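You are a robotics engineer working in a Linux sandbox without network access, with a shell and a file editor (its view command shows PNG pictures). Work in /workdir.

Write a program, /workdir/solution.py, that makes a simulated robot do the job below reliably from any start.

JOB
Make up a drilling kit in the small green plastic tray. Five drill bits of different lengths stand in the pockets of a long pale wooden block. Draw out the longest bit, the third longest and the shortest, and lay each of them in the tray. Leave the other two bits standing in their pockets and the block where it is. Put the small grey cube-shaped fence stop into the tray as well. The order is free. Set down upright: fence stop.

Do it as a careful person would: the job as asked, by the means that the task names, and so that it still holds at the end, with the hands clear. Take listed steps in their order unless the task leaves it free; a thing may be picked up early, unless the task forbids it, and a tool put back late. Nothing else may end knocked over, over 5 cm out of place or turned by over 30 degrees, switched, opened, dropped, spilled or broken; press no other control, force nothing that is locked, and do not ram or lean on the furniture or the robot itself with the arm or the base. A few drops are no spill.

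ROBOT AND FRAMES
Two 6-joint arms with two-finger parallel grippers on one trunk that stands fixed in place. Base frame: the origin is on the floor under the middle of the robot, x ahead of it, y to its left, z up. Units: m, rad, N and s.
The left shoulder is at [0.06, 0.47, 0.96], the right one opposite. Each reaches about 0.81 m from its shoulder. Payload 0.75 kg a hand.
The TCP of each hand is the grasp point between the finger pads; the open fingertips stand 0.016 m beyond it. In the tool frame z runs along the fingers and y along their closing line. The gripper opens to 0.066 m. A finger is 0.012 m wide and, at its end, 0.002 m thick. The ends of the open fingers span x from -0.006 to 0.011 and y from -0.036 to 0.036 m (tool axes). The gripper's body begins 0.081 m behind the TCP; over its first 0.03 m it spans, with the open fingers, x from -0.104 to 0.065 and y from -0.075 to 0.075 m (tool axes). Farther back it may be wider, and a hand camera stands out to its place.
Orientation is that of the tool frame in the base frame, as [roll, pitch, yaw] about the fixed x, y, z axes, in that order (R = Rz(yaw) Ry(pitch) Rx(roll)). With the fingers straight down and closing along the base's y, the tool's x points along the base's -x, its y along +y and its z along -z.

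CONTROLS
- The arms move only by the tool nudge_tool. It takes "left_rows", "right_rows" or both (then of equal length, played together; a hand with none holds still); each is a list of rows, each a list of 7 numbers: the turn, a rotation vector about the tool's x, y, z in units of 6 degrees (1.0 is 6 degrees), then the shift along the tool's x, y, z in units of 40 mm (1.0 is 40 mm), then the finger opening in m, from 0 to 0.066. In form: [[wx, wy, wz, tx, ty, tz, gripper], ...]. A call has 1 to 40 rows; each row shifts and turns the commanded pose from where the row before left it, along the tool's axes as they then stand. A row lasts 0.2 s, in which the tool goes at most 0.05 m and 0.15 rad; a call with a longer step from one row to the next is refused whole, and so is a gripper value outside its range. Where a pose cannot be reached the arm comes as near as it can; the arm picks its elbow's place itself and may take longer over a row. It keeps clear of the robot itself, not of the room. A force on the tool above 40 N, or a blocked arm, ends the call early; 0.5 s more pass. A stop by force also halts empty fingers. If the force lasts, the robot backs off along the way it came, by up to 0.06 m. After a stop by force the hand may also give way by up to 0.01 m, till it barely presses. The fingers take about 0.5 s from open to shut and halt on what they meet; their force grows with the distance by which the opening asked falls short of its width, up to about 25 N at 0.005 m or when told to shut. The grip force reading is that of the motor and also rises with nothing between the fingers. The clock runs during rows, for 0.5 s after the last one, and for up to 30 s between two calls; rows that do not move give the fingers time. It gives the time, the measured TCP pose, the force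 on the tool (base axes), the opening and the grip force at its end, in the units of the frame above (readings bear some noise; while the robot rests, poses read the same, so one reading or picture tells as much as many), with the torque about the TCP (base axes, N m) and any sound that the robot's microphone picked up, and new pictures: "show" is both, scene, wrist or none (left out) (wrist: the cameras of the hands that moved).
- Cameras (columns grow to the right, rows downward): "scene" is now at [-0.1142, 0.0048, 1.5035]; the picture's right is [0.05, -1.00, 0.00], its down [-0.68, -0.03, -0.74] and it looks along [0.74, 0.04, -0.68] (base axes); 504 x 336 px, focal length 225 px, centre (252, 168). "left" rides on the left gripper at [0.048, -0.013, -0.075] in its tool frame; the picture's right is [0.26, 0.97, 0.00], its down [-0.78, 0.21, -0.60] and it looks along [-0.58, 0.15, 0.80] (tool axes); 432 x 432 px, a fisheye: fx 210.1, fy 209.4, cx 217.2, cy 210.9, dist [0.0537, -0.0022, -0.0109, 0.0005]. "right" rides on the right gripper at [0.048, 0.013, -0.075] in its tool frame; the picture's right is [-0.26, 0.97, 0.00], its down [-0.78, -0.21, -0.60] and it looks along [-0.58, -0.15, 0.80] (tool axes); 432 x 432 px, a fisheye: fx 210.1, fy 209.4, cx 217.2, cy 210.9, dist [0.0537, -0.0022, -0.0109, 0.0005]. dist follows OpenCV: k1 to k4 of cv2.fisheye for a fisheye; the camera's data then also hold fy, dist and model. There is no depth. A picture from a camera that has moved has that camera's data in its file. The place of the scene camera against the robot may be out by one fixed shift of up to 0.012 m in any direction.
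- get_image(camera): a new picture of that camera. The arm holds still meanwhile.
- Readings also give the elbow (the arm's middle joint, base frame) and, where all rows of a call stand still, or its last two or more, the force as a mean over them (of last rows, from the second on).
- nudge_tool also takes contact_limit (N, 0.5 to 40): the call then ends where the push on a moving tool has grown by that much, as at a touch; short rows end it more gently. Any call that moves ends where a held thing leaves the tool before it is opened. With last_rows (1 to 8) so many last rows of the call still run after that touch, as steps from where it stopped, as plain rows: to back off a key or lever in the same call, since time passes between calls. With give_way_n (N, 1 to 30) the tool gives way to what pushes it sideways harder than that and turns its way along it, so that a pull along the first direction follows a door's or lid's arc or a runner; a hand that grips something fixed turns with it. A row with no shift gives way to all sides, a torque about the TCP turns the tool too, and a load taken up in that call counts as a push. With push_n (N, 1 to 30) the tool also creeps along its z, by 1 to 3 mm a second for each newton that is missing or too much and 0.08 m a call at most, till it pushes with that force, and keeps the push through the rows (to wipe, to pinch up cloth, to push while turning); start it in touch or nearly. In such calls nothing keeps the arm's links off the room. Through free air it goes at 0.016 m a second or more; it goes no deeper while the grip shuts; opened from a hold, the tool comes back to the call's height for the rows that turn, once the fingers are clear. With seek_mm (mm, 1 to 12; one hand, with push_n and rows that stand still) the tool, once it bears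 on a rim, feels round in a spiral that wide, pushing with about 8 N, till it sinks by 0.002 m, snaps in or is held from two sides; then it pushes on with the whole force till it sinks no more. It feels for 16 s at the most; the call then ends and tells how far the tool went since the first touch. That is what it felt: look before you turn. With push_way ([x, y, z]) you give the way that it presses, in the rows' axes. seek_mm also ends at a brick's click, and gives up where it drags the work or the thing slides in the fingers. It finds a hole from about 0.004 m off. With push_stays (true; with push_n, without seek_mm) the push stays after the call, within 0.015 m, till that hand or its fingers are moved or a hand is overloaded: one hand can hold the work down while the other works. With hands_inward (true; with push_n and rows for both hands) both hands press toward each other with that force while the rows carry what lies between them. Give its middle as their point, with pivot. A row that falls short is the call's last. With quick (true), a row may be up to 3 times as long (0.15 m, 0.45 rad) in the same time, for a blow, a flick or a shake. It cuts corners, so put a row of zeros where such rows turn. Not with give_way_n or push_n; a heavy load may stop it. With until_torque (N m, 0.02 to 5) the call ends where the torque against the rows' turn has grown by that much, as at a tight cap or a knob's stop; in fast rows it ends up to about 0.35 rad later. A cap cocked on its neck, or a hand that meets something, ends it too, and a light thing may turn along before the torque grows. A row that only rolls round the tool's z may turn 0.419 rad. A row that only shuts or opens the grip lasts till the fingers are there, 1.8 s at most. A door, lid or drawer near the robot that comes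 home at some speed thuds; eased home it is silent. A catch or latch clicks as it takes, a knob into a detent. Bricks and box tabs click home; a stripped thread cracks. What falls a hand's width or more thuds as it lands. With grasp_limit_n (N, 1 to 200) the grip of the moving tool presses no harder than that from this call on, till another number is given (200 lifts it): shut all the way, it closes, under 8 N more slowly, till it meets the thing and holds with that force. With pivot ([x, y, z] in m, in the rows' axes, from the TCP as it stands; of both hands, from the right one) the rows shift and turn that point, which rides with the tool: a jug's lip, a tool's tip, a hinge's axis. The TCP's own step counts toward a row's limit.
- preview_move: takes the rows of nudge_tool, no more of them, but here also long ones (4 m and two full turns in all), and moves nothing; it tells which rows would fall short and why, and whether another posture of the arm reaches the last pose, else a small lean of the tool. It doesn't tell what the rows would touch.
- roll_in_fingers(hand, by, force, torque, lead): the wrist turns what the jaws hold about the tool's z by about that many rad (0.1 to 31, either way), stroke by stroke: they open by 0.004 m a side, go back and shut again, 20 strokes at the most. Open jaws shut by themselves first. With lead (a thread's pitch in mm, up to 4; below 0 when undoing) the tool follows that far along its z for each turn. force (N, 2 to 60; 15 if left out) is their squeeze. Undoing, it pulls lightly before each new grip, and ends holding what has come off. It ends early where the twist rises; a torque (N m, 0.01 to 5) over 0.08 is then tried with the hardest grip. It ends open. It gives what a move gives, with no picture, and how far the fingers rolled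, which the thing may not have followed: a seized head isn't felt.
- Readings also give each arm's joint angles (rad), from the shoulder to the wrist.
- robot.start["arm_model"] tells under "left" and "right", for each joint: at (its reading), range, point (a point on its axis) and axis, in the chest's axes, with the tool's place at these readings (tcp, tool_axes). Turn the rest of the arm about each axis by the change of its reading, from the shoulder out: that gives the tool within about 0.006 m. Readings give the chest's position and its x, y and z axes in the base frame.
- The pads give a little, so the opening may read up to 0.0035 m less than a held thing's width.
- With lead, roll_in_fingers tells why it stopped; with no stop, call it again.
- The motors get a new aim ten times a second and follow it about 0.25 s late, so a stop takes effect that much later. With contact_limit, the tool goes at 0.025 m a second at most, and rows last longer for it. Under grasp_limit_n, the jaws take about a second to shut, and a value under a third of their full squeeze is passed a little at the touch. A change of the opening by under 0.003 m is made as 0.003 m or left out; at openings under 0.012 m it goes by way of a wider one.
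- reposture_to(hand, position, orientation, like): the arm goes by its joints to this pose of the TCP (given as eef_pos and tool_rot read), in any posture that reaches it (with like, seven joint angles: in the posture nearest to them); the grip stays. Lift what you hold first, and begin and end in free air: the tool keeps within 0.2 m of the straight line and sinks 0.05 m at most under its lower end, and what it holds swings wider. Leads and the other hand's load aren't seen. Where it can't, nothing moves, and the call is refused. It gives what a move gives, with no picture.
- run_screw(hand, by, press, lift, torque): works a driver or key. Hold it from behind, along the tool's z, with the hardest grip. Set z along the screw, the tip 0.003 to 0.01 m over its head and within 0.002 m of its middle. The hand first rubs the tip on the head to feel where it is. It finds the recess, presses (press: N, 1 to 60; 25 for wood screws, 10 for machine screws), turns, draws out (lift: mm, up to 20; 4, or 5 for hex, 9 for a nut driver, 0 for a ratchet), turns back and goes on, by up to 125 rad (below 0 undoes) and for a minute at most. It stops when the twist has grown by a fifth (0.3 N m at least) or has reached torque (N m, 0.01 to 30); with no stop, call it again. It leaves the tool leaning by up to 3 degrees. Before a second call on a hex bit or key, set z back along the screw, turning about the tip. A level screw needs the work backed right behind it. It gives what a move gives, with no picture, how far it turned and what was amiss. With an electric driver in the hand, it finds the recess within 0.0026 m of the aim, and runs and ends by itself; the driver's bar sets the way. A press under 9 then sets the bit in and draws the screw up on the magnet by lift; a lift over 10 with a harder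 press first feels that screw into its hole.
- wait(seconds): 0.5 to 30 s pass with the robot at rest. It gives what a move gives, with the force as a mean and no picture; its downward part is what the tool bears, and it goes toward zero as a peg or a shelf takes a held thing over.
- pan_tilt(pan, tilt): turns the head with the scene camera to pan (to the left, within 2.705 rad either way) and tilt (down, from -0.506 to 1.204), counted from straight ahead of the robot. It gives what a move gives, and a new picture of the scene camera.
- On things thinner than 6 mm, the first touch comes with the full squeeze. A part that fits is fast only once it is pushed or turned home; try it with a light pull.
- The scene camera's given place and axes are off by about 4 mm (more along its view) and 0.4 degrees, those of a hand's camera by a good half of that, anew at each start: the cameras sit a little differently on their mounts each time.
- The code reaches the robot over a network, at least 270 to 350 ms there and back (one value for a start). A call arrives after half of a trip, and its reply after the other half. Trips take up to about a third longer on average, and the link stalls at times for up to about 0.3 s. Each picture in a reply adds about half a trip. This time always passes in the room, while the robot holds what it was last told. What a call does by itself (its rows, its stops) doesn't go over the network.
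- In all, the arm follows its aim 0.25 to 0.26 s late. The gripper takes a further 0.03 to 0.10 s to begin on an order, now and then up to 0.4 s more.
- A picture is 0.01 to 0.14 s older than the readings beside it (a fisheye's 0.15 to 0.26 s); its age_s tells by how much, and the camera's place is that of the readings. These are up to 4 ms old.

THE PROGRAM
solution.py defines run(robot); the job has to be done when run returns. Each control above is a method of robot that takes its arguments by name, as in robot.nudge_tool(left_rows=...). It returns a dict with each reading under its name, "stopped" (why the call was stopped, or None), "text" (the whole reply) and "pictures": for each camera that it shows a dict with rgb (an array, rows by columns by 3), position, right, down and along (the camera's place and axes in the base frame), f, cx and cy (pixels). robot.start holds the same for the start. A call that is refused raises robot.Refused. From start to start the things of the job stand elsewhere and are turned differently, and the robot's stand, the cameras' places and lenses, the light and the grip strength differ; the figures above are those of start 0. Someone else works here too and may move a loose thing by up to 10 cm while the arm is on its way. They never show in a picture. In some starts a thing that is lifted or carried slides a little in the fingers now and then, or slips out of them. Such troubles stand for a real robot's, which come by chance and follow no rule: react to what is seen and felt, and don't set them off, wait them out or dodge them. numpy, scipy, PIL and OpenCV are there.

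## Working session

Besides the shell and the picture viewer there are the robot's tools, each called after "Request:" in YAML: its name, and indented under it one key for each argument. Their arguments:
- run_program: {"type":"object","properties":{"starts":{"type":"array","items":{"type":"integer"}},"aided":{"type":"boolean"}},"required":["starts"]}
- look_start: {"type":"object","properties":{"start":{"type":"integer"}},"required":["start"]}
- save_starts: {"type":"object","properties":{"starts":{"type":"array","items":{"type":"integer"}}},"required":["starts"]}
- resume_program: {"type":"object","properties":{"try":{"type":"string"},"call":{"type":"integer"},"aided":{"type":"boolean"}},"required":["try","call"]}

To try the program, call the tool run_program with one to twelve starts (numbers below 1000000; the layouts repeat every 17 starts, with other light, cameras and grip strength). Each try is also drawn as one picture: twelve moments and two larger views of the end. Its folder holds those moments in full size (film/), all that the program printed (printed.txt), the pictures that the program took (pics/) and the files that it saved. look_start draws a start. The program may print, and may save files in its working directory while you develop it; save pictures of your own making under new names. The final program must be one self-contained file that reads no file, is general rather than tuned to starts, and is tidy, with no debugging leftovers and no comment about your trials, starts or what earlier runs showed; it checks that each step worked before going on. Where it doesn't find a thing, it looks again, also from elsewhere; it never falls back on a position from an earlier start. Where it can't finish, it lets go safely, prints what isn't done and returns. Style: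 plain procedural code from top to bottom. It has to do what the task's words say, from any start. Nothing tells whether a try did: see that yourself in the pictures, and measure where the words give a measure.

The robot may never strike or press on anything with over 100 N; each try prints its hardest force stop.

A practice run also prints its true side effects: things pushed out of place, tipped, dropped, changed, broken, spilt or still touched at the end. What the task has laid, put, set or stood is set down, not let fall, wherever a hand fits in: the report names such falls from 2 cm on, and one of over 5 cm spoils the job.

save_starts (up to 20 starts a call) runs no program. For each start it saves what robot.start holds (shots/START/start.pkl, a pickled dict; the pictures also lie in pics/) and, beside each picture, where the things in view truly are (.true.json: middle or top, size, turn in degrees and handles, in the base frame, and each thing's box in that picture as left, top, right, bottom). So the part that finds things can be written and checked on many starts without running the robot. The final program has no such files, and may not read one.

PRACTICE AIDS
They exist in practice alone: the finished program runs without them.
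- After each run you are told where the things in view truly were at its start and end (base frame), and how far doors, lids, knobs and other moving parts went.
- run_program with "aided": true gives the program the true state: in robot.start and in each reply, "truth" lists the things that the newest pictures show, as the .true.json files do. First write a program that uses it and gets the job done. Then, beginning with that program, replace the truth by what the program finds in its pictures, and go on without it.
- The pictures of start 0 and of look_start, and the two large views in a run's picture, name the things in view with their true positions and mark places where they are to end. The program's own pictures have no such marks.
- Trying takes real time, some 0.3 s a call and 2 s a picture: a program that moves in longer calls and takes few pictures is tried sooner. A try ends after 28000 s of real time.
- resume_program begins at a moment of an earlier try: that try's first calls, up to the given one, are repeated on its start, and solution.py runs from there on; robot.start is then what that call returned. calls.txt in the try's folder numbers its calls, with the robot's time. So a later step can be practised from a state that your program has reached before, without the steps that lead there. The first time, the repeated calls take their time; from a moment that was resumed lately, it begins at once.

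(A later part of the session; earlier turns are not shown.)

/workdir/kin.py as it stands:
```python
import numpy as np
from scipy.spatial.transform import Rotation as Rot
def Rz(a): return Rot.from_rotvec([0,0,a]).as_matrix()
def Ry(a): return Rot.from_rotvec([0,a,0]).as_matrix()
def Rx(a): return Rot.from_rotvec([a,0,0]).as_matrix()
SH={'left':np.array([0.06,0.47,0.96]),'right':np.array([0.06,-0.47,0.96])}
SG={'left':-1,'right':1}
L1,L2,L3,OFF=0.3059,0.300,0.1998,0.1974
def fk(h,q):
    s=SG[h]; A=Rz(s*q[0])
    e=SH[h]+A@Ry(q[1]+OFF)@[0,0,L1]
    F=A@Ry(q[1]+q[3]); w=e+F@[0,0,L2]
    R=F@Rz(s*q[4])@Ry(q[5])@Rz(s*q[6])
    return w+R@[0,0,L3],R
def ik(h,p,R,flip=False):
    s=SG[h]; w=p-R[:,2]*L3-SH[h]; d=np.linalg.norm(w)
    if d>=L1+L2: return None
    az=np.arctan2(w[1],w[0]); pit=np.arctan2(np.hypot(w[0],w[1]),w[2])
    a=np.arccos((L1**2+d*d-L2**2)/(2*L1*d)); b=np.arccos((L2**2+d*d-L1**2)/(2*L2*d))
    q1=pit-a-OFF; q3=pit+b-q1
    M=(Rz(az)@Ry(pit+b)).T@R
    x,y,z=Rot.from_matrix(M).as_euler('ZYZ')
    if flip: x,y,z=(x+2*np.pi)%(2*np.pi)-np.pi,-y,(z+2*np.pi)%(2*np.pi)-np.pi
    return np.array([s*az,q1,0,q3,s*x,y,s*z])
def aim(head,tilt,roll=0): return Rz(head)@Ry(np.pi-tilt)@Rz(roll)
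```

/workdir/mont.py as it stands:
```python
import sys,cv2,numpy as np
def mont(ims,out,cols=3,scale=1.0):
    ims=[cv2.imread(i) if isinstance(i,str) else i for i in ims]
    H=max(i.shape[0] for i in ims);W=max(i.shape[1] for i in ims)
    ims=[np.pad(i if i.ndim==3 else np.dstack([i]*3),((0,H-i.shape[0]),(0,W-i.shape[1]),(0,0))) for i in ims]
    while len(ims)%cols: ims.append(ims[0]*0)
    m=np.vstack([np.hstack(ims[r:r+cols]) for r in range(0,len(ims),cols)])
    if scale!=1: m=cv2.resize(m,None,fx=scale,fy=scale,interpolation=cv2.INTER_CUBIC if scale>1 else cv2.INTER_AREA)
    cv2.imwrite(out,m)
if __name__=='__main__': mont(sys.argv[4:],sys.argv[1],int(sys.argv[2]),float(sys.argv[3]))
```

Request:
run_program:
  starts: [0,1,2,3,4,5,6,7,8,9,10,12]
  aided: true

```text
start 0: the program ran to its end; ended at 44 s after 20 calls; force stops 0; side effects: none; picture: runs/004_start0/film.png
truly, at the start (base frame, m): 10 mm drill bit middle [0.502, 0.05, 0.924], turned -135.0 degrees; kit tray top [0.424, -0.099, 0.866], turned -45.0 degrees; fence stop middle [0.711, -0.198, 0.884], turned 57.0 degrees; kit tray middle [0.424, -0.099, 0.877], turned -45.0 degrees; 8 mm drill bit middle [0.523, 0.071, 0.918], turned -135.0 degrees; drill bit block middle [0.544, 0.092, 0.872], turned -135.0 degrees
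truly, at the end (base frame, m): 10 mm drill bit middle [0.502, 0.05, 0.924], turned -135.0 degrees; kit tray top [0.424, -0.099, 0.866], turned -45.0 degrees; fence stop middle [0.708, -0.106, 0.884], turned 53.0 degrees; kit tray middle [0.424, -0.099, 0.877], turned -45.0 degrees; 8 mm drill bit middle [0.523, 0.071, 0.918], turned -135.0 degrees; drill bit block middle [0.544, 0.092, 0.872], turned -135.0 degrees; cutting mat middle [0.767, -0.182, 0.861], turned -132.0 degrees

start 1: the program ran to its end; ended at 42 s after 20 calls; force stops 0; side effects: none; picture: runs/004_start1/film.png
truly, at the start (base frame, m): 10 mm drill bit middle [0.502, 0.05, 0.924], turned -135.0 degrees; kit tray top [0.424, -0.099, 0.866], turned -45.0 degrees; 6 mm drill bit middle [0.544, 0.092, 0.912], turned -135.0 degrees; fence stop middle [0.555, -0.269, 0.884], turned 45.0 degrees; kit tray middle [0.424, -0.099, 0.877], turned -45.0 degrees; 8 mm drill bit middle [0.523, 0.071, 0.918], turned -135.0 degrees; drill bit block middle [0.544, 0.092, 0.872], turned -135.0 degrees
truly, at the end (base frame, m): 10 mm drill bit middle [0.502, 0.05, 0.924], turned -135.0 degrees; kit tray top [0.424, -0.099, 0.866], turned -45.0 degrees; fence stop middle [0.582, -0.365, 0.884], turned 50.0 degrees; kit tray middle [0.424, -0.099, 0.877], turned -45.0 degrees; 8 mm drill bit middle [0.523, 0.071, 0.918], turned -135.0 degrees; drill bit block middle [0.544, 0.092, 0.872], turned -135.0 degrees; cutting mat middle [0.767, -0.182, 0.861], turned -132.0 degrees

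start 2: the program ran to its end; ended at 44 s after 20 calls; force stops 0; side effects: none; picture: runs/004_start2/film.png
truly, at the start (base frame, m): 10 mm drill bit middle [0.573, 0.12, 0.924], turned -135.0 degrees; kit tray top [0.495, -0.028, 0.866], turned -45.0 degrees; fence stop middle [0.627, -0.211, 0.884], turned -32.0 degrees; kit tray middle [0.495, -0.028, 0.877], turned -45.0 degrees
truly, at the end (base frame, m): 10 mm drill bit middle [0.573, 0.12, 0.924], turned -135.0 degrees; kit tray top [0.495, -0.028, 0.866], turned -45.0 degrees; 6 mm drill bit middle [0.615, 0.163, 0.912], turned -135.0 degrees; 4 mm drill bit middle [0.658, 0.205, 0.906], turned -135.0 degrees; fence stop middle [0.627, -0.208, 0.884], turned -38.0 degrees; kit tray middle [0.495, -0.028, 0.877], turned -45.0 degrees; 8 mm drill bit middle [0.594, 0.141, 0.918], turned -135.0 degrees; drill bit block middle [0.615, 0.163, 0.872], turned -135.0 degrees; 5 mm drill bit middle [0.636, 0.184, 0.909], turned -135.0 degrees; cutting mat middle [0.837, -0.112, 0.861], turned -132.0 degrees

start 3: the program ran to its end; ended at 44 s after 20 calls; force stops 0; side effects: none; picture: runs/004_start3/film.png
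truly, at the start (base frame, m): 10 mm drill bit middle [0.502, 0.12, 0.924], turned -135.0 degrees; kit tray top [0.424, -0.028, 0.866], turned -45.0 degrees; 6 mm drill bit middle [0.544, 0.163, 0.912], turned -135.0 degrees; 4 mm drill bit middle [0.587, 0.205, 0.906], turned -135.0 degrees; fence stop middle [0.53, -0.159, 0.884], turned -6.0 degrees; kit tray middle [0.424, -0.028, 0.877], turned -45.0 degrees; 8 mm drill bit middle [0.523, 0.141, 0.918], turned -135.0 degrees; 5 mm drill bit middle [0.566, 0.184, 0.909], turned -135.0 degrees; drill bit block middle [0.544, 0.163, 0.872], turned -135.0 degrees
truly, at the end (base frame, m): 10 mm drill bit middle [0.502, 0.12, 0.924], turned -135.0 degrees; kit tray top [0.424, -0.028, 0.866], turned -45.0 degrees; fence stop middle [0.53, -0.159, 0.884], turned -6.0 degrees; kit tray middle [0.424, -0.028, 0.877], turned -45.0 degrees; 8 mm drill bit middle [0.523, 0.141, 0.918], turned -135.0 degrees; drill bit block middle [0.544, 0.163, 0.872], turned -135.0 degrees; cutting mat middle [0.767, -0.112, 0.861], turned -132.0 degrees

start 4: the program ran to its end; ended at 46 s after 20 calls; force stops 0; side effects: none; picture: runs/004_start4/film.png
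truly, at the start (base frame, m): 10 mm drill bit middle [0.573, 0.12, 0.924], turned -135.0 degrees; kit tray top [0.495, -0.028, 0.866], turned -45.0 degrees; 6 mm drill bit middle [0.615, 0.163, 0.912], turned -135.0 degrees; 4 mm drill bit middle [0.658, 0.205, 0.906], turned -135.0 degrees; fence stop middle [0.582, -0.165, 0.884], turned -3.0 degrees; 8 mm drill bit middle [0.594, 0.142, 0.918], turned -135.0 degrees; kit tray middle [0.495, -0.028, 0.877], turned -45.0 degrees; drill bit block middle [0.615, 0.163, 0.872], turned -135.0 degrees; 5 mm drill bit middle [0.636, 0.184, 0.909], turned -135.0 degrees
truly, at the end (base frame, m): 10 mm drill bit middle [0.573, 0.12, 0.924], turned -135.0 degrees; kit tray top [0.495, -0.028, 0.866], turned -45.0 degrees; 6 mm drill bit middle [0.615, 0.163, 0.912], turned -135.0 degrees; 4 mm drill bit middle [0.658, 0.205, 0.906], turned -135.0 degrees; fence stop middle [0.582, -0.165, 0.884], turned -3.0 degrees; kit tray middle [0.495, -0.028, 0.877], turned -45.0 degrees; drill bit block middle [0.615, 0.163, 0.872], turned -135.0 degrees; 5 mm drill bit middle [0.636, 0.184, 0.909], turned -135.0 degrees; cutting mat middle [0.837, -0.112, 0.861], turned -132.0 degrees

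start 5: the program ran to its end; ended at 44 s after 20 calls; force stops 0; side effects: none; picture: runs/004_start5/film.png
truly, at the start (base frame, m): 10 mm drill bit middle [0.502, 0.05, 0.924], turned -135.0 degrees; kit tray top [0.424, -0.099, 0.866], turned -45.0 degrees; 6 mm drill bit middle [0.544, 0.092, 0.912], turned -135.0 degrees; 4 mm drill bit middle [0.587, 0.134, 0.906], turned -135.0 degrees; fence stop middle [0.583, -0.305, 0.884], turned -52.0 degrees; kit tray middle [0.424, -0.099, 0.877], turned -45.0 degrees; 8 mm drill bit middle [0.523, 0.071, 0.918], turned -135.0 degrees; drill bit block middle [0.544, 0.092, 0.872], turned -135.0 degrees; 5 mm drill bit middle [0.566, 0.113, 0.909], turned -135.0 degrees
truly, at the end (base frame, m): 10 mm drill bit middle [0.502, 0.05, 0.924], turned -135.0 degrees; kit tray top [0.424, -0.099, 0.866], turned -45.0 degrees; 6 mm drill bit middle [0.544, 0.092, 0.912], turned -135.0 degrees; fence stop middle [0.583, -0.305, 0.884], turned -52.0 degrees; kit tray middle [0.424, -0.099, 0.877], turned -45.0 degrees; 8 mm drill bit middle [0.523, 0.071, 0.918], turned -135.0 degrees; drill bit block middle [0.544, 0.092, 0.872], turned -135.0 degrees; cutting mat middle [0.767, -0.182, 0.861], turned -132.0 degrees

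start 6: the program ran to its end; ended at 44 s after 20 calls; force stops 0; side effects: none; picture: runs/004_start6/film.png
truly, at the start (base frame, m): 10 mm drill bit middle [0.467, 0.085, 0.924], turned -135.0 degrees; kit tray top [0.389, -0.064, 0.866], turned -45.0 degrees; 6 mm drill bit middle [0.509, 0.127, 0.912], turned -135.0 degrees; 4 mm drill bit middle [0.552, 0.17, 0.906], turned -135.0 degrees; fence stop middle [0.535, -0.165, 0.884], turned 139.0 degrees; kit tray middle [0.389, -0.063, 0.877], turned -45.0 degrees; 8 mm drill bit middle [0.488, 0.106, 0.918], turned -135.0 degrees; 5 mm drill bit middle [0.53, 0.149, 0.909], turned -135.0 degrees; drill bit block middle [0.509, 0.127, 0.872], turned -135.0 degrees
truly, at the end (base frame, m): 10 mm drill bit middle [0.467, 0.085, 0.924], turned -135.0 degrees; kit tray top [0.389, -0.064, 0.866], turned -45.0 degrees; 6 mm drill bit middle [0.509, 0.127, 0.912], turned -135.0 degrees; 4 mm drill bit middle [0.552, 0.17, 0.906], turned -135.0 degrees; fence stop middle [0.511, -0.223, 0.884], turned 133.0 degrees; kit tray middle [0.389, -0.063, 0.877], turned -45.0 degrees; drill bit block middle [0.509, 0.127, 0.872], turned -135.0 degrees; 5 mm drill bit middle [0.53, 0.149, 0.909], turned -135.0 degrees; cutting mat middle [0.731, -0.147, 0.861], turned -132.0 degrees

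start 7: the program ran to its end; ended at 45 s after 20 calls; force stops 0; side effects: none; picture: runs/004_start7/film.png
truly, at the start (base frame, m): 10 mm drill bit middle [0.537, 0.085, 0.924], turned -135.0 degrees; kit tray top [0.46, -0.064, 0.866], turned -45.0 degrees; fence stop middle [0.608, -0.221, 0.884], turned -29.0 degrees; kit tray middle [0.459, -0.063, 0.877], turned -45.0 degrees
truly, at the end (base frame, m): 10 mm drill bit middle [0.537, 0.085, 0.924], turned -135.0 degrees; kit tray top [0.46, -0.064, 0.866], turned -45.0 degrees; 4 mm drill bit middle [0.622, 0.17, 0.906], turned -135.0 degrees; fence stop middle [0.608, -0.221, 0.884], turned -29.0 degrees; kit tray middle [0.459, -0.063, 0.877], turned -45.0 degrees; 8 mm drill bit middle [0.559, 0.106, 0.918], turned -135.0 degrees; drill bit block middle [0.58, 0.127, 0.872], turned -135.0 degrees; 5 mm drill bit middle [0.601, 0.149, 0.909], turned -135.0 degrees; cutting mat middle [0.802, -0.147, 0.861], turned -132.0 degrees

start 8: the program ran to its end; ended at 43 s after 20 calls; force stops 0; side effects: none; picture: runs/004_start8/film.png
truly, at the start (base frame, m): 10 mm drill bit middle [0.537, 0.014, 0.924], turned -135.0 degrees; kit tray top [0.46, -0.134, 0.866], turned -45.0 degrees; fence stop middle [0.658, -0.178, 0.884], turned -105.0 degrees; kit tray middle [0.459, -0.134, 0.877], turned -45.0 degrees; drill bit block middle [0.58, 0.057, 0.872], turned -135.0 degrees
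truly, at the end (base frame, m): 10 mm drill bit middle [0.537, 0.014, 0.924], turned -135.0 degrees; kit tray top [0.46, -0.134, 0.866], turned -45.0 degrees; fence stop middle [0.596, -0.238, 0.884], turned -108.0 degrees; kit tray middle [0.459, -0.134, 0.877], turned -45.0 degrees; drill bit block middle [0.58, 0.057, 0.872], turned -135.0 degrees; cutting mat middle [0.802, -0.218, 0.861], turned -132.0 degrees

start 9: the program ran to its end; ended at 44 s after 20 calls; force stops 0; side effects: none; picture: runs/004_start9/film.png
truly, at the start (base frame, m): 10 mm drill bit middle [0.467, 0.085, 0.924], turned -135.0 degrees; kit tray top [0.389, -0.064, 0.866], turned -45.0 degrees; 6 mm drill bit middle [0.509, 0.127, 0.912], turned -135.0 degrees; 4 mm drill bit middle [0.552, 0.17, 0.906], turned -135.0 degrees; fence stop middle [0.475, -0.226, 0.884], turned -97.0 degrees; kit tray middle [0.389, -0.063, 0.877], turned -45.0 degrees; 8 mm drill bit middle [0.488, 0.106, 0.918], turned -135.0 degrees; drill bit block middle [0.509, 0.127, 0.872], turned -135.0 degrees; 5 mm drill bit middle [0.53, 0.149, 0.909], turned -135.0 degrees
truly, at the end (base frame, m): 10 mm drill bit middle [0.467, 0.085, 0.924], turned -135.0 degrees; kit tray top [0.389, -0.064, 0.866], turned -45.0 degrees; 4 mm drill bit middle [0.552, 0.17, 0.906], turned -135.0 degrees; fence stop middle [0.475, -0.226, 0.884], turned -97.0 degrees; kit tray middle [0.389, -0.063, 0.877], turned -45.0 degrees; drill bit block middle [0.509, 0.127, 0.872], turned -135.0 degrees; cutting mat middle [0.731, -0.147, 0.861], turned -132.0 degrees

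start 10: the program ran to its end; ended at 43 s after 20 calls; force stops 0; side effects: none; picture: runs/004_start10/film.png
truly, at the start (base frame, m): 10 mm drill bit middle [0.573, 0.05, 0.924], turned -135.0 degrees; kit tray top [0.495, -0.099, 0.866], turned -45.0 degrees; 6 mm drill bit middle [0.615, 0.092, 0.912], turned -135.0 degrees; 4 mm drill bit middle [0.658, 0.134, 0.906], turned -135.0 degrees; fence stop middle [0.593, -0.247, 0.884], turned -11.0 degrees; kit tray middle [0.495, -0.099, 0.877], turned -45.0 degrees; 8 mm drill bit middle [0.594, 0.071, 0.918], turned -135.0 degrees; drill bit block middle [0.615, 0.092, 0.872], turned -135.0 degrees; 5 mm drill bit middle [0.636, 0.113, 0.909], turned -135.0 degrees
truly, at the end (base frame, m): 10 mm drill bit middle [0.573, 0.05, 0.924], turned -135.0 degrees; kit tray top [0.495, -0.099, 0.866], turned -45.0 degrees; fence stop middle [0.593, -0.247, 0.884], turned -11.0 degrees; kit tray middle [0.495, -0.099, 0.877], turned -45.0 degrees; 8 mm drill bit middle [0.594, 0.071, 0.918], turned -135.0 degrees; drill bit block middle [0.615, 0.092, 0.872], turned -135.0 degrees; cutting mat middle [0.837, -0.182, 0.861], turned -132.0 degrees

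start 12: the program ran to its end; ended at 45 s after 20 calls; force stops 0; side effects: none; picture: runs/004_start12/film.png
truly, at the start (base frame, m): 10 mm drill bit middle [0.467, 0.014, 0.924], turned -135.0 degrees; kit tray top [0.389, -0.134, 0.866], turned -45.0 degrees; 6 mm drill bit middle [0.509, 0.057, 0.912], turned -135.0 degrees; 4 mm drill bit middle [0.552, 0.099, 0.906], turned -135.0 degrees; fence stop middle [0.67, -0.139, 0.884], turned 126.0 degrees; kit tray middle [0.389, -0.134, 0.877], turned -45.0 degrees; 8 mm drill bit middle [0.488, 0.035, 0.918], turned -135.0 degrees; drill bit block middle [0.509, 0.057, 0.872], turned -135.0 degrees; 5 mm drill bit middle [0.53, 0.078, 0.909], turned -135.0 degrees
truly, at the end (base frame, m): 10 mm drill bit middle [0.467, 0.014, 0.924], turned -135.0 degrees; kit tray top [0.389, -0.134, 0.866], turned -45.0 degrees; fence stop middle [0.67, -0.139, 0.884], turned 126.0 degrees; kit tray middle [0.389, -0.134, 0.877], turned -45.0 degrees; 8 mm drill bit middle [0.488, 0.035, 0.918], turned -135.0 degrees; drill bit block middle [0.509, 0.057, 0.872], turned -135.0 degrees; cutting mat middle [0.731, -0.218, 0.861], turned -132.0 degrees
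```

```bash
cd /workdir; cat > t4.py <<'EOF'
from kin import *
import pickle
np.set_printoptions(precision=2,suppress=True,linewidth=170)
for s in (0,6,10):
    L=pickle.load(open(f'runs/004_start{s}/log.pkl','rb')); prev={}
    print(s)
    for t,h,a,r in L:
        if h is None: continue
        q=ik(h,*a); m=np.array(r[h+'_joint angles']); i=[0,1,3,4,5,6]
        if h in prev: print(f'{t:9s}',h[0],'dq',np.degrees(q-prev[h])[i].round(0),'meas-cmd',np.degrees(m-q)[i],'mm',((np.array(r[h+'_eef_pos'])-a[0])*1000).round(0))
        prev[h]=q
EOF
python3 t4.py | cut -c1-150 | head -40
cat > t5.py <<'EOF'
import pickle,sys,glob
from mont import mont
tag=sys.argv[1]
o=[]
for s in (0,1,2,3,4,5,6,7,8,9,10,12):
    L=pickle.load(open(f'runs/004_start{s}/log.pkl','rb'))
    for t,h,a,r in L:
        if t==tag:
            im=list(r['pictures'].values())[0]['rgb'][:,:,::-1]
            o.append(im[:int(sys.argv[2])])
mont(o,'my/m.png',4,float(sys.argv[3]))
EOF
python3 t5.py survey 270 0.9
```

```text
0
goto      l dq [ 62.  42. -11.  12. -68.   5.] meas-cmd [-0.15  0.13  0.77 -0.41  0.36  0.35] mm [-3.  4. -8.]
survey    l dq [-0.  0.  0.  0. -0. -0.] meas-cmd [-0.04  0.36  0.6  -0.41  0.24  0.46] mm [-2.  2. -8.]
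pre       l dq [ -0.   9.   2.  10. -10. -11.] meas-cmd [ 0.09  0.14 -0.21 -1.54  0.65  1.38] mm [-1. -0. -2.]
up        l dq [ 0. -1. -1. -2.  2.  2.] meas-cmd [-0.03  1.05  0.72  0.26 -0.17 -0.53] mm [ -3.   2. -14.]
up        l dq [ 0. -1. -1. -2.  2.  2.] meas-cmd [-0.03  1.79  1.09  0.48 -0.17 -0.87] mm [ -4.   3. -24.]
up        l dq [ 0. -1. -1. -2.  2.  2.] meas-cmd [-0.03  2.32  1.06  0.26 -0.2  -0.59] mm [ -4.   3. -30.]
up        l dq [ 0. -2. -4. -5.  7.  5.] meas-cmd [-0.2   2.41  0.51  0.51  0.32 -0.93] mm [ -0.   1. -27.]
goto      l dq [  26.   21.  -35.  -24.   24. -146.] meas-cmd [-0.18  0.51  0.51  0.15  0.09  0.15] mm [ 0.  2. -9.]
tray      l dq [0. 0. 0. 0. 0. 0.] meas-cmd [-0.18  0.63  0.45  0.15  0.2  -0.2 ] mm [  0.   2. -10.]
traylow   l dq [  0.   2.  10.  -2. -12.   3.] meas-cmd [-0.07  0.56 -0.72  0.2   1.01 -0.18] mm [ 0.  1. -3.]
up        l dq [  0.  -2. -20.   3.  22.  -4.] meas-cmd [ 0.05  2.37  0.31 -0.21  0.28  0.21] mm [  1.  -1. -28.]
goto      l dq [-87. -68.  62.  11.  34. 142.] meas-cmd [ 0.15  1.24 -0.18 -0.17 -0.08 -0.34] mm [ 3.  2. -4.]
goto      r dq [ 50.  74. -64.  -5. -31.  26.] meas-cmd [-0.1   0.79  0.29 -0.11  0.81 -0.29] mm [ -2.  -2. -11.]
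stop      r dq [ 0. -0.  0. -0. -0. -0.] meas-cmd [-0.1   0.79  0.17  0.    0.35 -0.29] mm [ -1.  -1. -11.]
stopnear  r dq [-11.   6.   7.  39. -10. -61.] meas-cmd [ 0.26  0.36  1.   -0.29 -0.26  0.  ] mm [ -4.   1. -10.]
rtray     r dq [ 29. -33.  39. -36.  -8.  55.] meas-cmd [-0.12  2.14  0.04  0.03 -0.08 -0.21] mm [  1.  -1. -20.]
6
goto      l dq [ 59.  33.  -1.  16. -67.  -1.] meas-cmd [-0.1   0.02  0.46 -0.71  0.44  0.61] mm [-2.  3. -5.]
survey    l dq [ 0.  0. -0.  0.  0. -0.] meas-cmd [ 0.07  0.14  0.46 -0.77  0.21  0.73] mm [-2.  2. -5.]
pre       l dq [  1.  11.   3.  16. -13. -17.] meas-cmd [-0.22  0.15  0.02 -0.03  0.33 -0.03] mm [-0.  2. -1.]
up        l dq [ 0. -1. -1. -4.  1.  4.] meas-cmd [-0.11  1.13  0.86  0.27 -0.24 -0.46] mm [ -3.   4. -15.]
up        l dq [ 0. -1. -1. -3.  2.  3.] meas-cmd [-0.11  2.05  0.83  0.54 -0.3  -0.7 ] mm [ -3.   3. -23.]
up        l dq [ 0. -1. -1. -3.  2.  3.] meas-cmd [-0.11  2.29  0.87  0.35 -0.29 -0.6 ] mm [ -2.   3. -26.]
up        l dq [ 0. -3. -4. -7.  7.  8.] meas-cmd [ 0.01  2.22  0.82 -0.04 -0.21 -0.09] mm [ -1.   1. -25.]
goto      l dq [  28.   19.  -29.  -30.   19. -137.] meas-cmd [-0.09  0.3   0.88  0.11 -0.26  0.49] mm [-1.  3. -8.]
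tray      l dq [0. 0. 0. 0. 0. 0.] meas-cmd [-0.09  0.53  0.25  0.17  0.19 -0.14] mm [-1.  2. -7.]
traylow   l dq [  0.   4.   9.  -3. -12.   4.] meas-cmd [-0.09  0.53 -0.41  0.59  0.68 -0.78] mm [-0.  1. -4.]
up        l dq [  0.  -5. -16.   4.  20.  -6.] meas-cmd [-0.09  2.7   0.64 -0.16 -0.03  0.21] mm [  1.  -0. -32.]
goto      l dq [-89. -56.  41.  13.  42. 139.] meas-cmd [ 0.27  1.3  -0.18 -0.28 -0.19 -0.23] mm [ 4.  2. -4.]
goto      r dq [ 60.  43. -14.  -5. -50.  26.] meas-cmd [-0.22  0.04  0.64  0.11  0.58 -0.29] mm [-4. -4. -6.]
stop      r dq [ 0.  0.  0. -0.  0. -0.] meas-cmd [-0.1   0.27  0.58  0.11  0.47 -0.29] mm [-3. -3. -6.]
stopnear  r dq [ -3.  16. -18.   8.  14. -22.] meas-cmd [ 0.1   0.21  0.82 -0.14 -0.29 -0.07] mm [-3. -1. -7.]
rtray     r dq [ 18. -11.  14.  -9. -14.  25.] meas-cmd [-0.25  2.63 -0.2   0.36  0.48 -0.52] mm [  1.  -1. -22.]
10
goto      l dq [ 55.  52. -27.  17. -60.  -4.] meas-cmd [-0.12  0.39  0.47 -0.85  0.9   0.44] mm [ -3.   3. -10.]
survey    l dq [-0.  0.  0.  0. -0. -0.] meas-cmd [-0.12  0.39  0.47 -0.44  0.38  0.44] mm [-2.  2. -9.]
pre       l dq [  2.  10.   0.   5. -10.  -5.] meas-cmd [-0.04 -0.1   0.3  -1.07  0.53  0.98] mm [-2.  3. -2.]
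up        l dq [ 0. -1. -1. -1.  1.  2.] meas-cmd [-0.04  0.6   0.94 -0.62  0.05  0.55] mm [ -3.   4. -14.]
up        l dq [ 0. -1. -1. -1.  1.  1.] meas-cmd [-0.04  1.24  0.79 -0.65  0.11  0.65] mm [ -3.   3. -20.]Traceback (most recent call last):
  File "/workdir/t4.py", line 10, in <module>
    if h in prev: print(f'{t:9s}',h[0],'dq',np.degrees(q-prev[h])[i].round(0),'meas-cmd',np.degrees(m-q)[i],'mm',((np.array(r[h+'_eef_pos'])-a[0])*1000).round(0))
                                                       ~^~~~~~~~
TypeError: unsupported operand type(s) for -: 'NoneType' and 'float'
```

View /workdir/my/m.png

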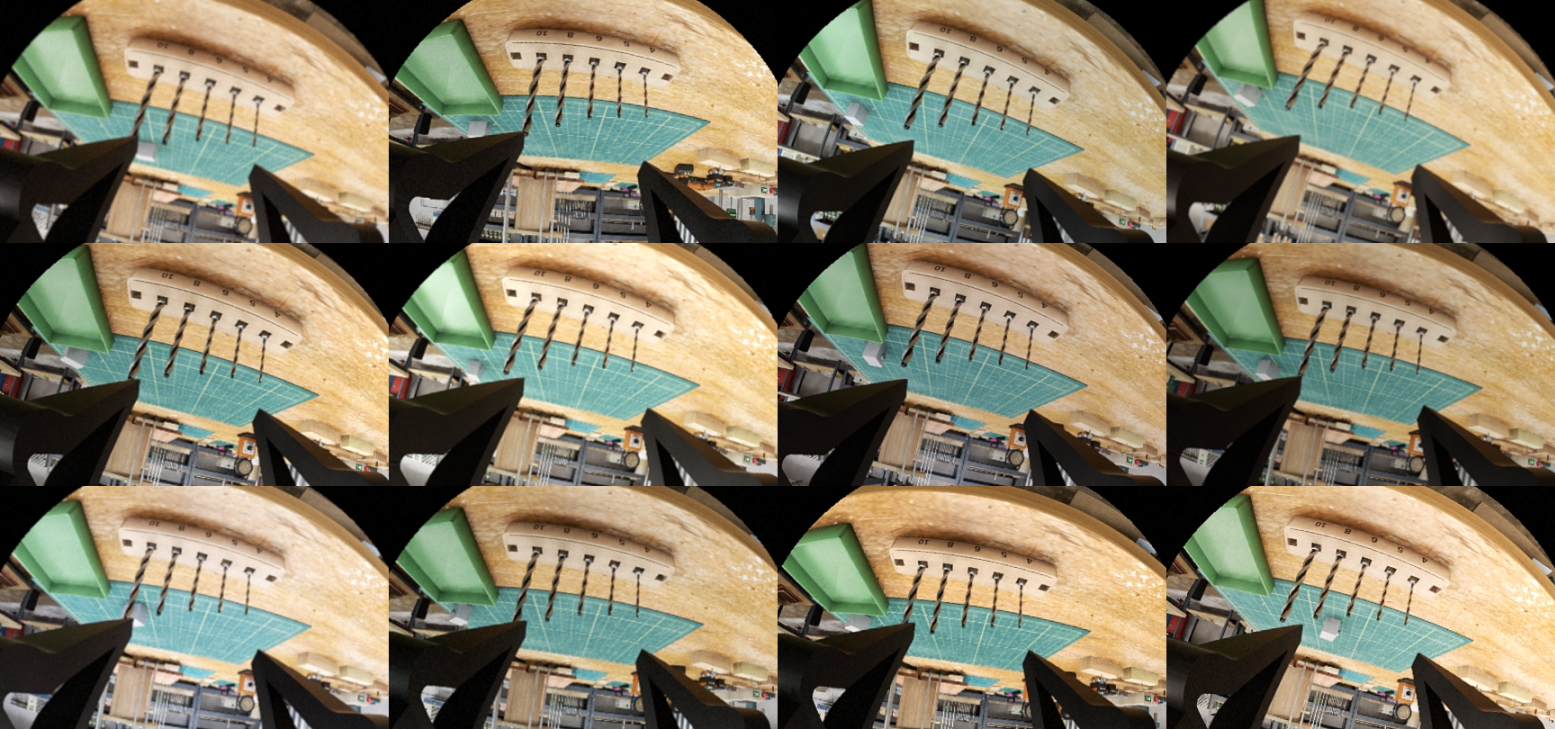

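```bash
cd /workdir; cat > t5.py <<'EOF'
import pickle,sys,glob
from mont import mont
o=[]
for tag in sys.argv[3:]:
  for s in (0,1,2,6,8,9):
    L=pickle.load(open(f'runs/004_start{s}/log.pkl','rb'))
    for t,h,a,r in L:
        if t==tag:
            im=list(r['pictures'].values())[0]['rgb'][:,:,::-1]
            o.append(im[:int(sys.argv[1]),30:400])
mont(o,'my/m.png',6,float(sys.argv[2]))
EOF
python3 t5.py 290 0.72 stop rtray tray pre stopnear
```

```text
(no output)
```

View /workdir/my/m.png

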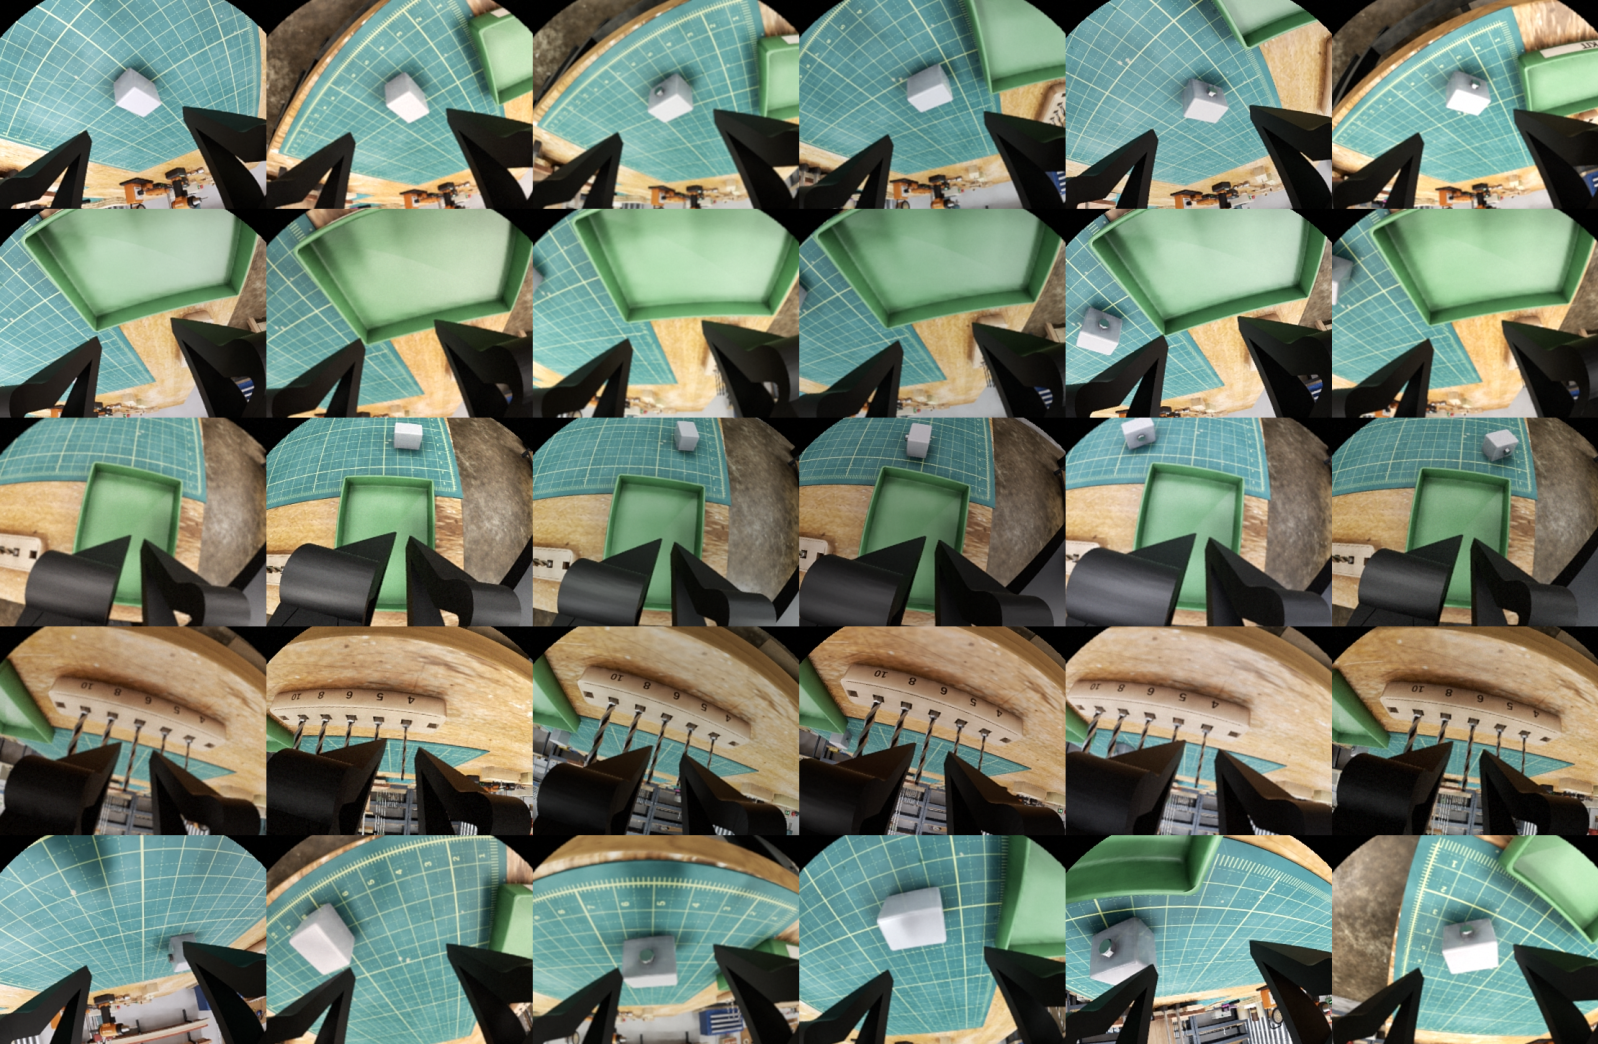

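```bash
cd /workdir; cat > t6.py <<'EOF'
import pickle,numpy as np,cv2
from camlib import *
import matplotlib; matplotlib.use('Agg'); import matplotlib.pyplot as plt
fig,ax=plt.subplots(3,4,figsize=(16,11)); ax=ax.ravel(); k=0
for s in (0,1,6,8):
    L=pickle.load(open(f'runs/004_start{s}/log.pkl','rb'))
    for j,tag in enumerate(('scene','tray','stop')):
        r=[r for t,h,a,r in L if t==tag][0]
        im=list(r['pictures'].values())[0]['rgb']
        im=im[110:250,200:370] if tag=='scene' else im[10:190,60:380]
        f=cv2.GaussianBlur(im.astype(np.float32),(0,0),0.8).reshape(-1,3)+5
        m=f.max(1)>50
        a=ax[j*4+k]; a.scatter(np.log(f[m,0]/f[m,1]),np.log(f[m,2]/f[m,1]),c=im.reshape(-1,3)[m]/255,s=1); a.set_xlim(-.9,.5);a.set_ylim(-.8,.3);a.set_title(f'{s} {tag}');a.grid()
    k+=1
plt.tight_layout();plt.savefig('my/m.png',dpi=80)
EOF
python3 t6.py
```

```text
Traceback (most recent call last):
  File "/workdir/t6.py", line 3, in <module>
    import matplotlib; matplotlib.use('Agg'); import matplotlib.pyplot as plt
    ^^^^^^^^^^^^^^^^^
ModuleNotFoundError: No module named 'matplotlib'
```

View /workdir/my/m.png

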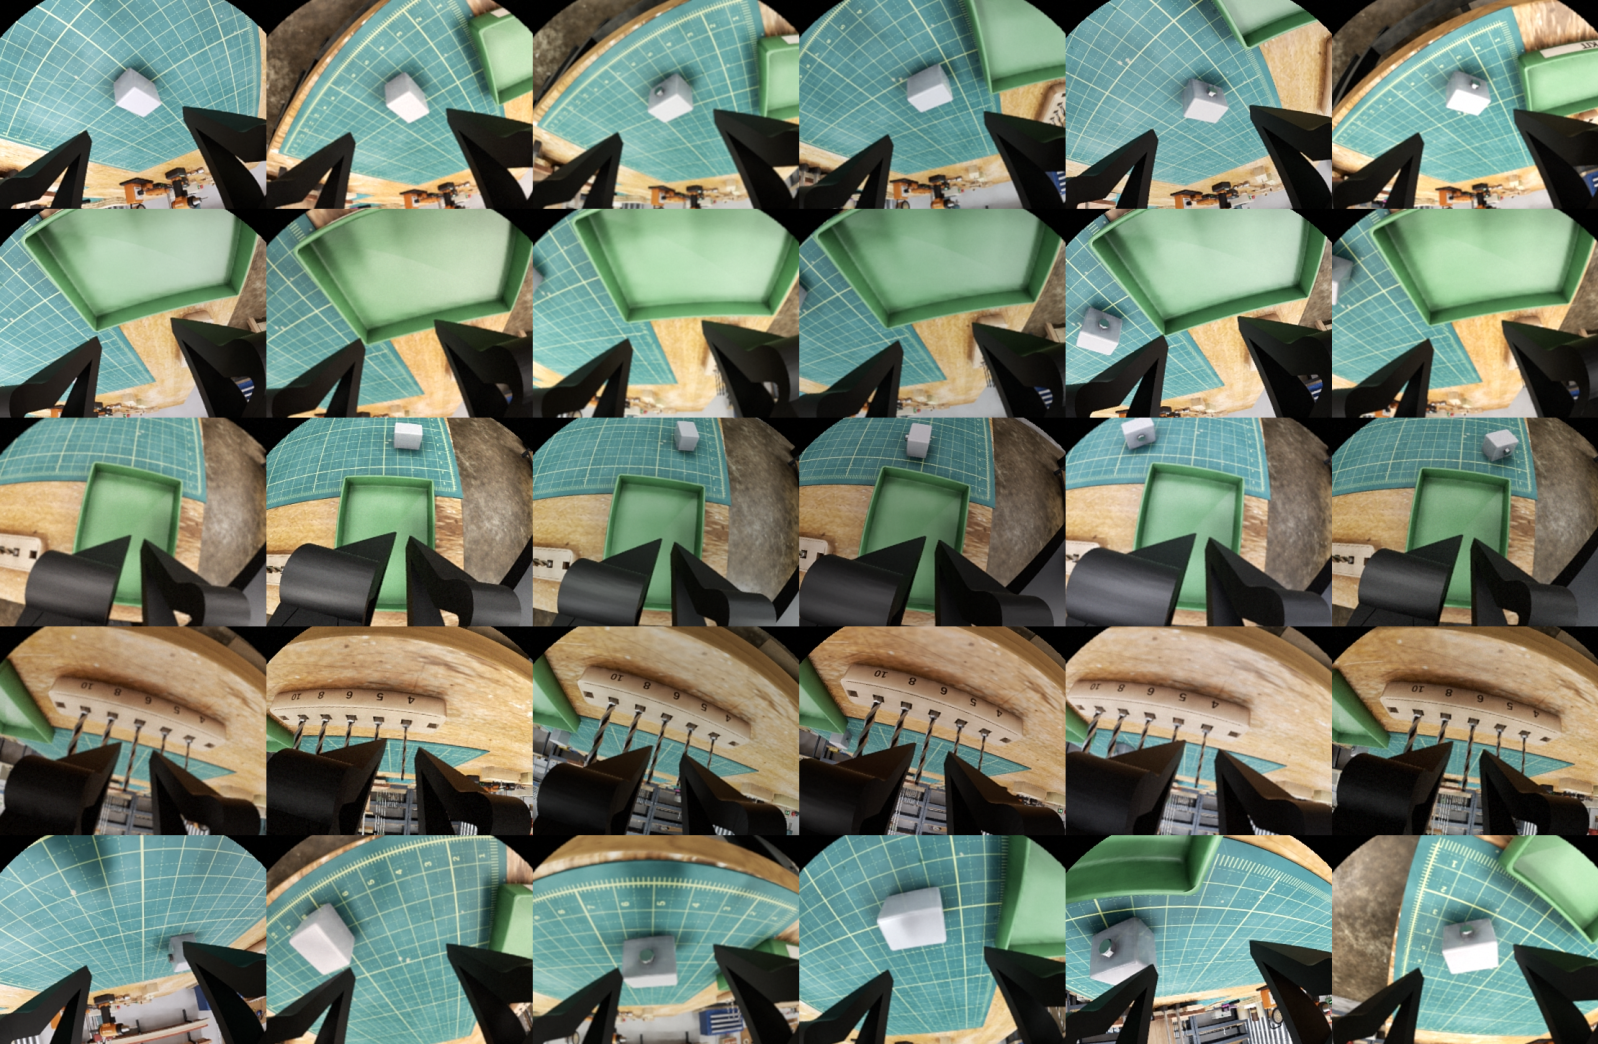

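```bash
cd /workdir; cat > t6.py <<'EOF'
import pickle,numpy as np,cv2
from mont import mont
o=[]
for tag in ('scene','tray','stop'):
  for s in (0,1,6,8):
        L=pickle.load(open(f'runs/004_start{s}/log.pkl','rb'))
        r=[r for t,h,a,r in L if t==tag][0]
        im=list(r['pictures'].values())[0]['rgb']
        im=im[110:250,200:370] if tag=='scene' else im[10:190,60:380]
        f=cv2.GaussianBlur(im.astype(np.float32),(0,0),0.8).reshape(-1,3)+5
        m=f.max(1)>50
        c=np.full((220,280,3),30,np.uint8)
        for g in np.arange(-.8,.6,.2):
            cv2.line(c,(int((g+.9)*200),0),(int((g+.9)*200),220),(90,90,90) if abs(g)>.01 else (0,0,200)); cv2.line(c,(0,int((.3-g)*200)),(280,int((.3-g)*200)),(90,90,90) if abs(g)>.01 else (0,0,200))
        x=np.clip((np.log(f[m,0]/f[m,1])+.9)*200,0,279).astype(int);y=np.clip((.3-np.log(f[m,2]/f[m,1]))*200,0,219).astype(int)
        c[y,x]=im.reshape(-1,3)[m][:,::-1]; o.append(c)
mont(o,'my/m.png',4,1.1)
EOF
python3 t6.py
```

```text
(no output)
```

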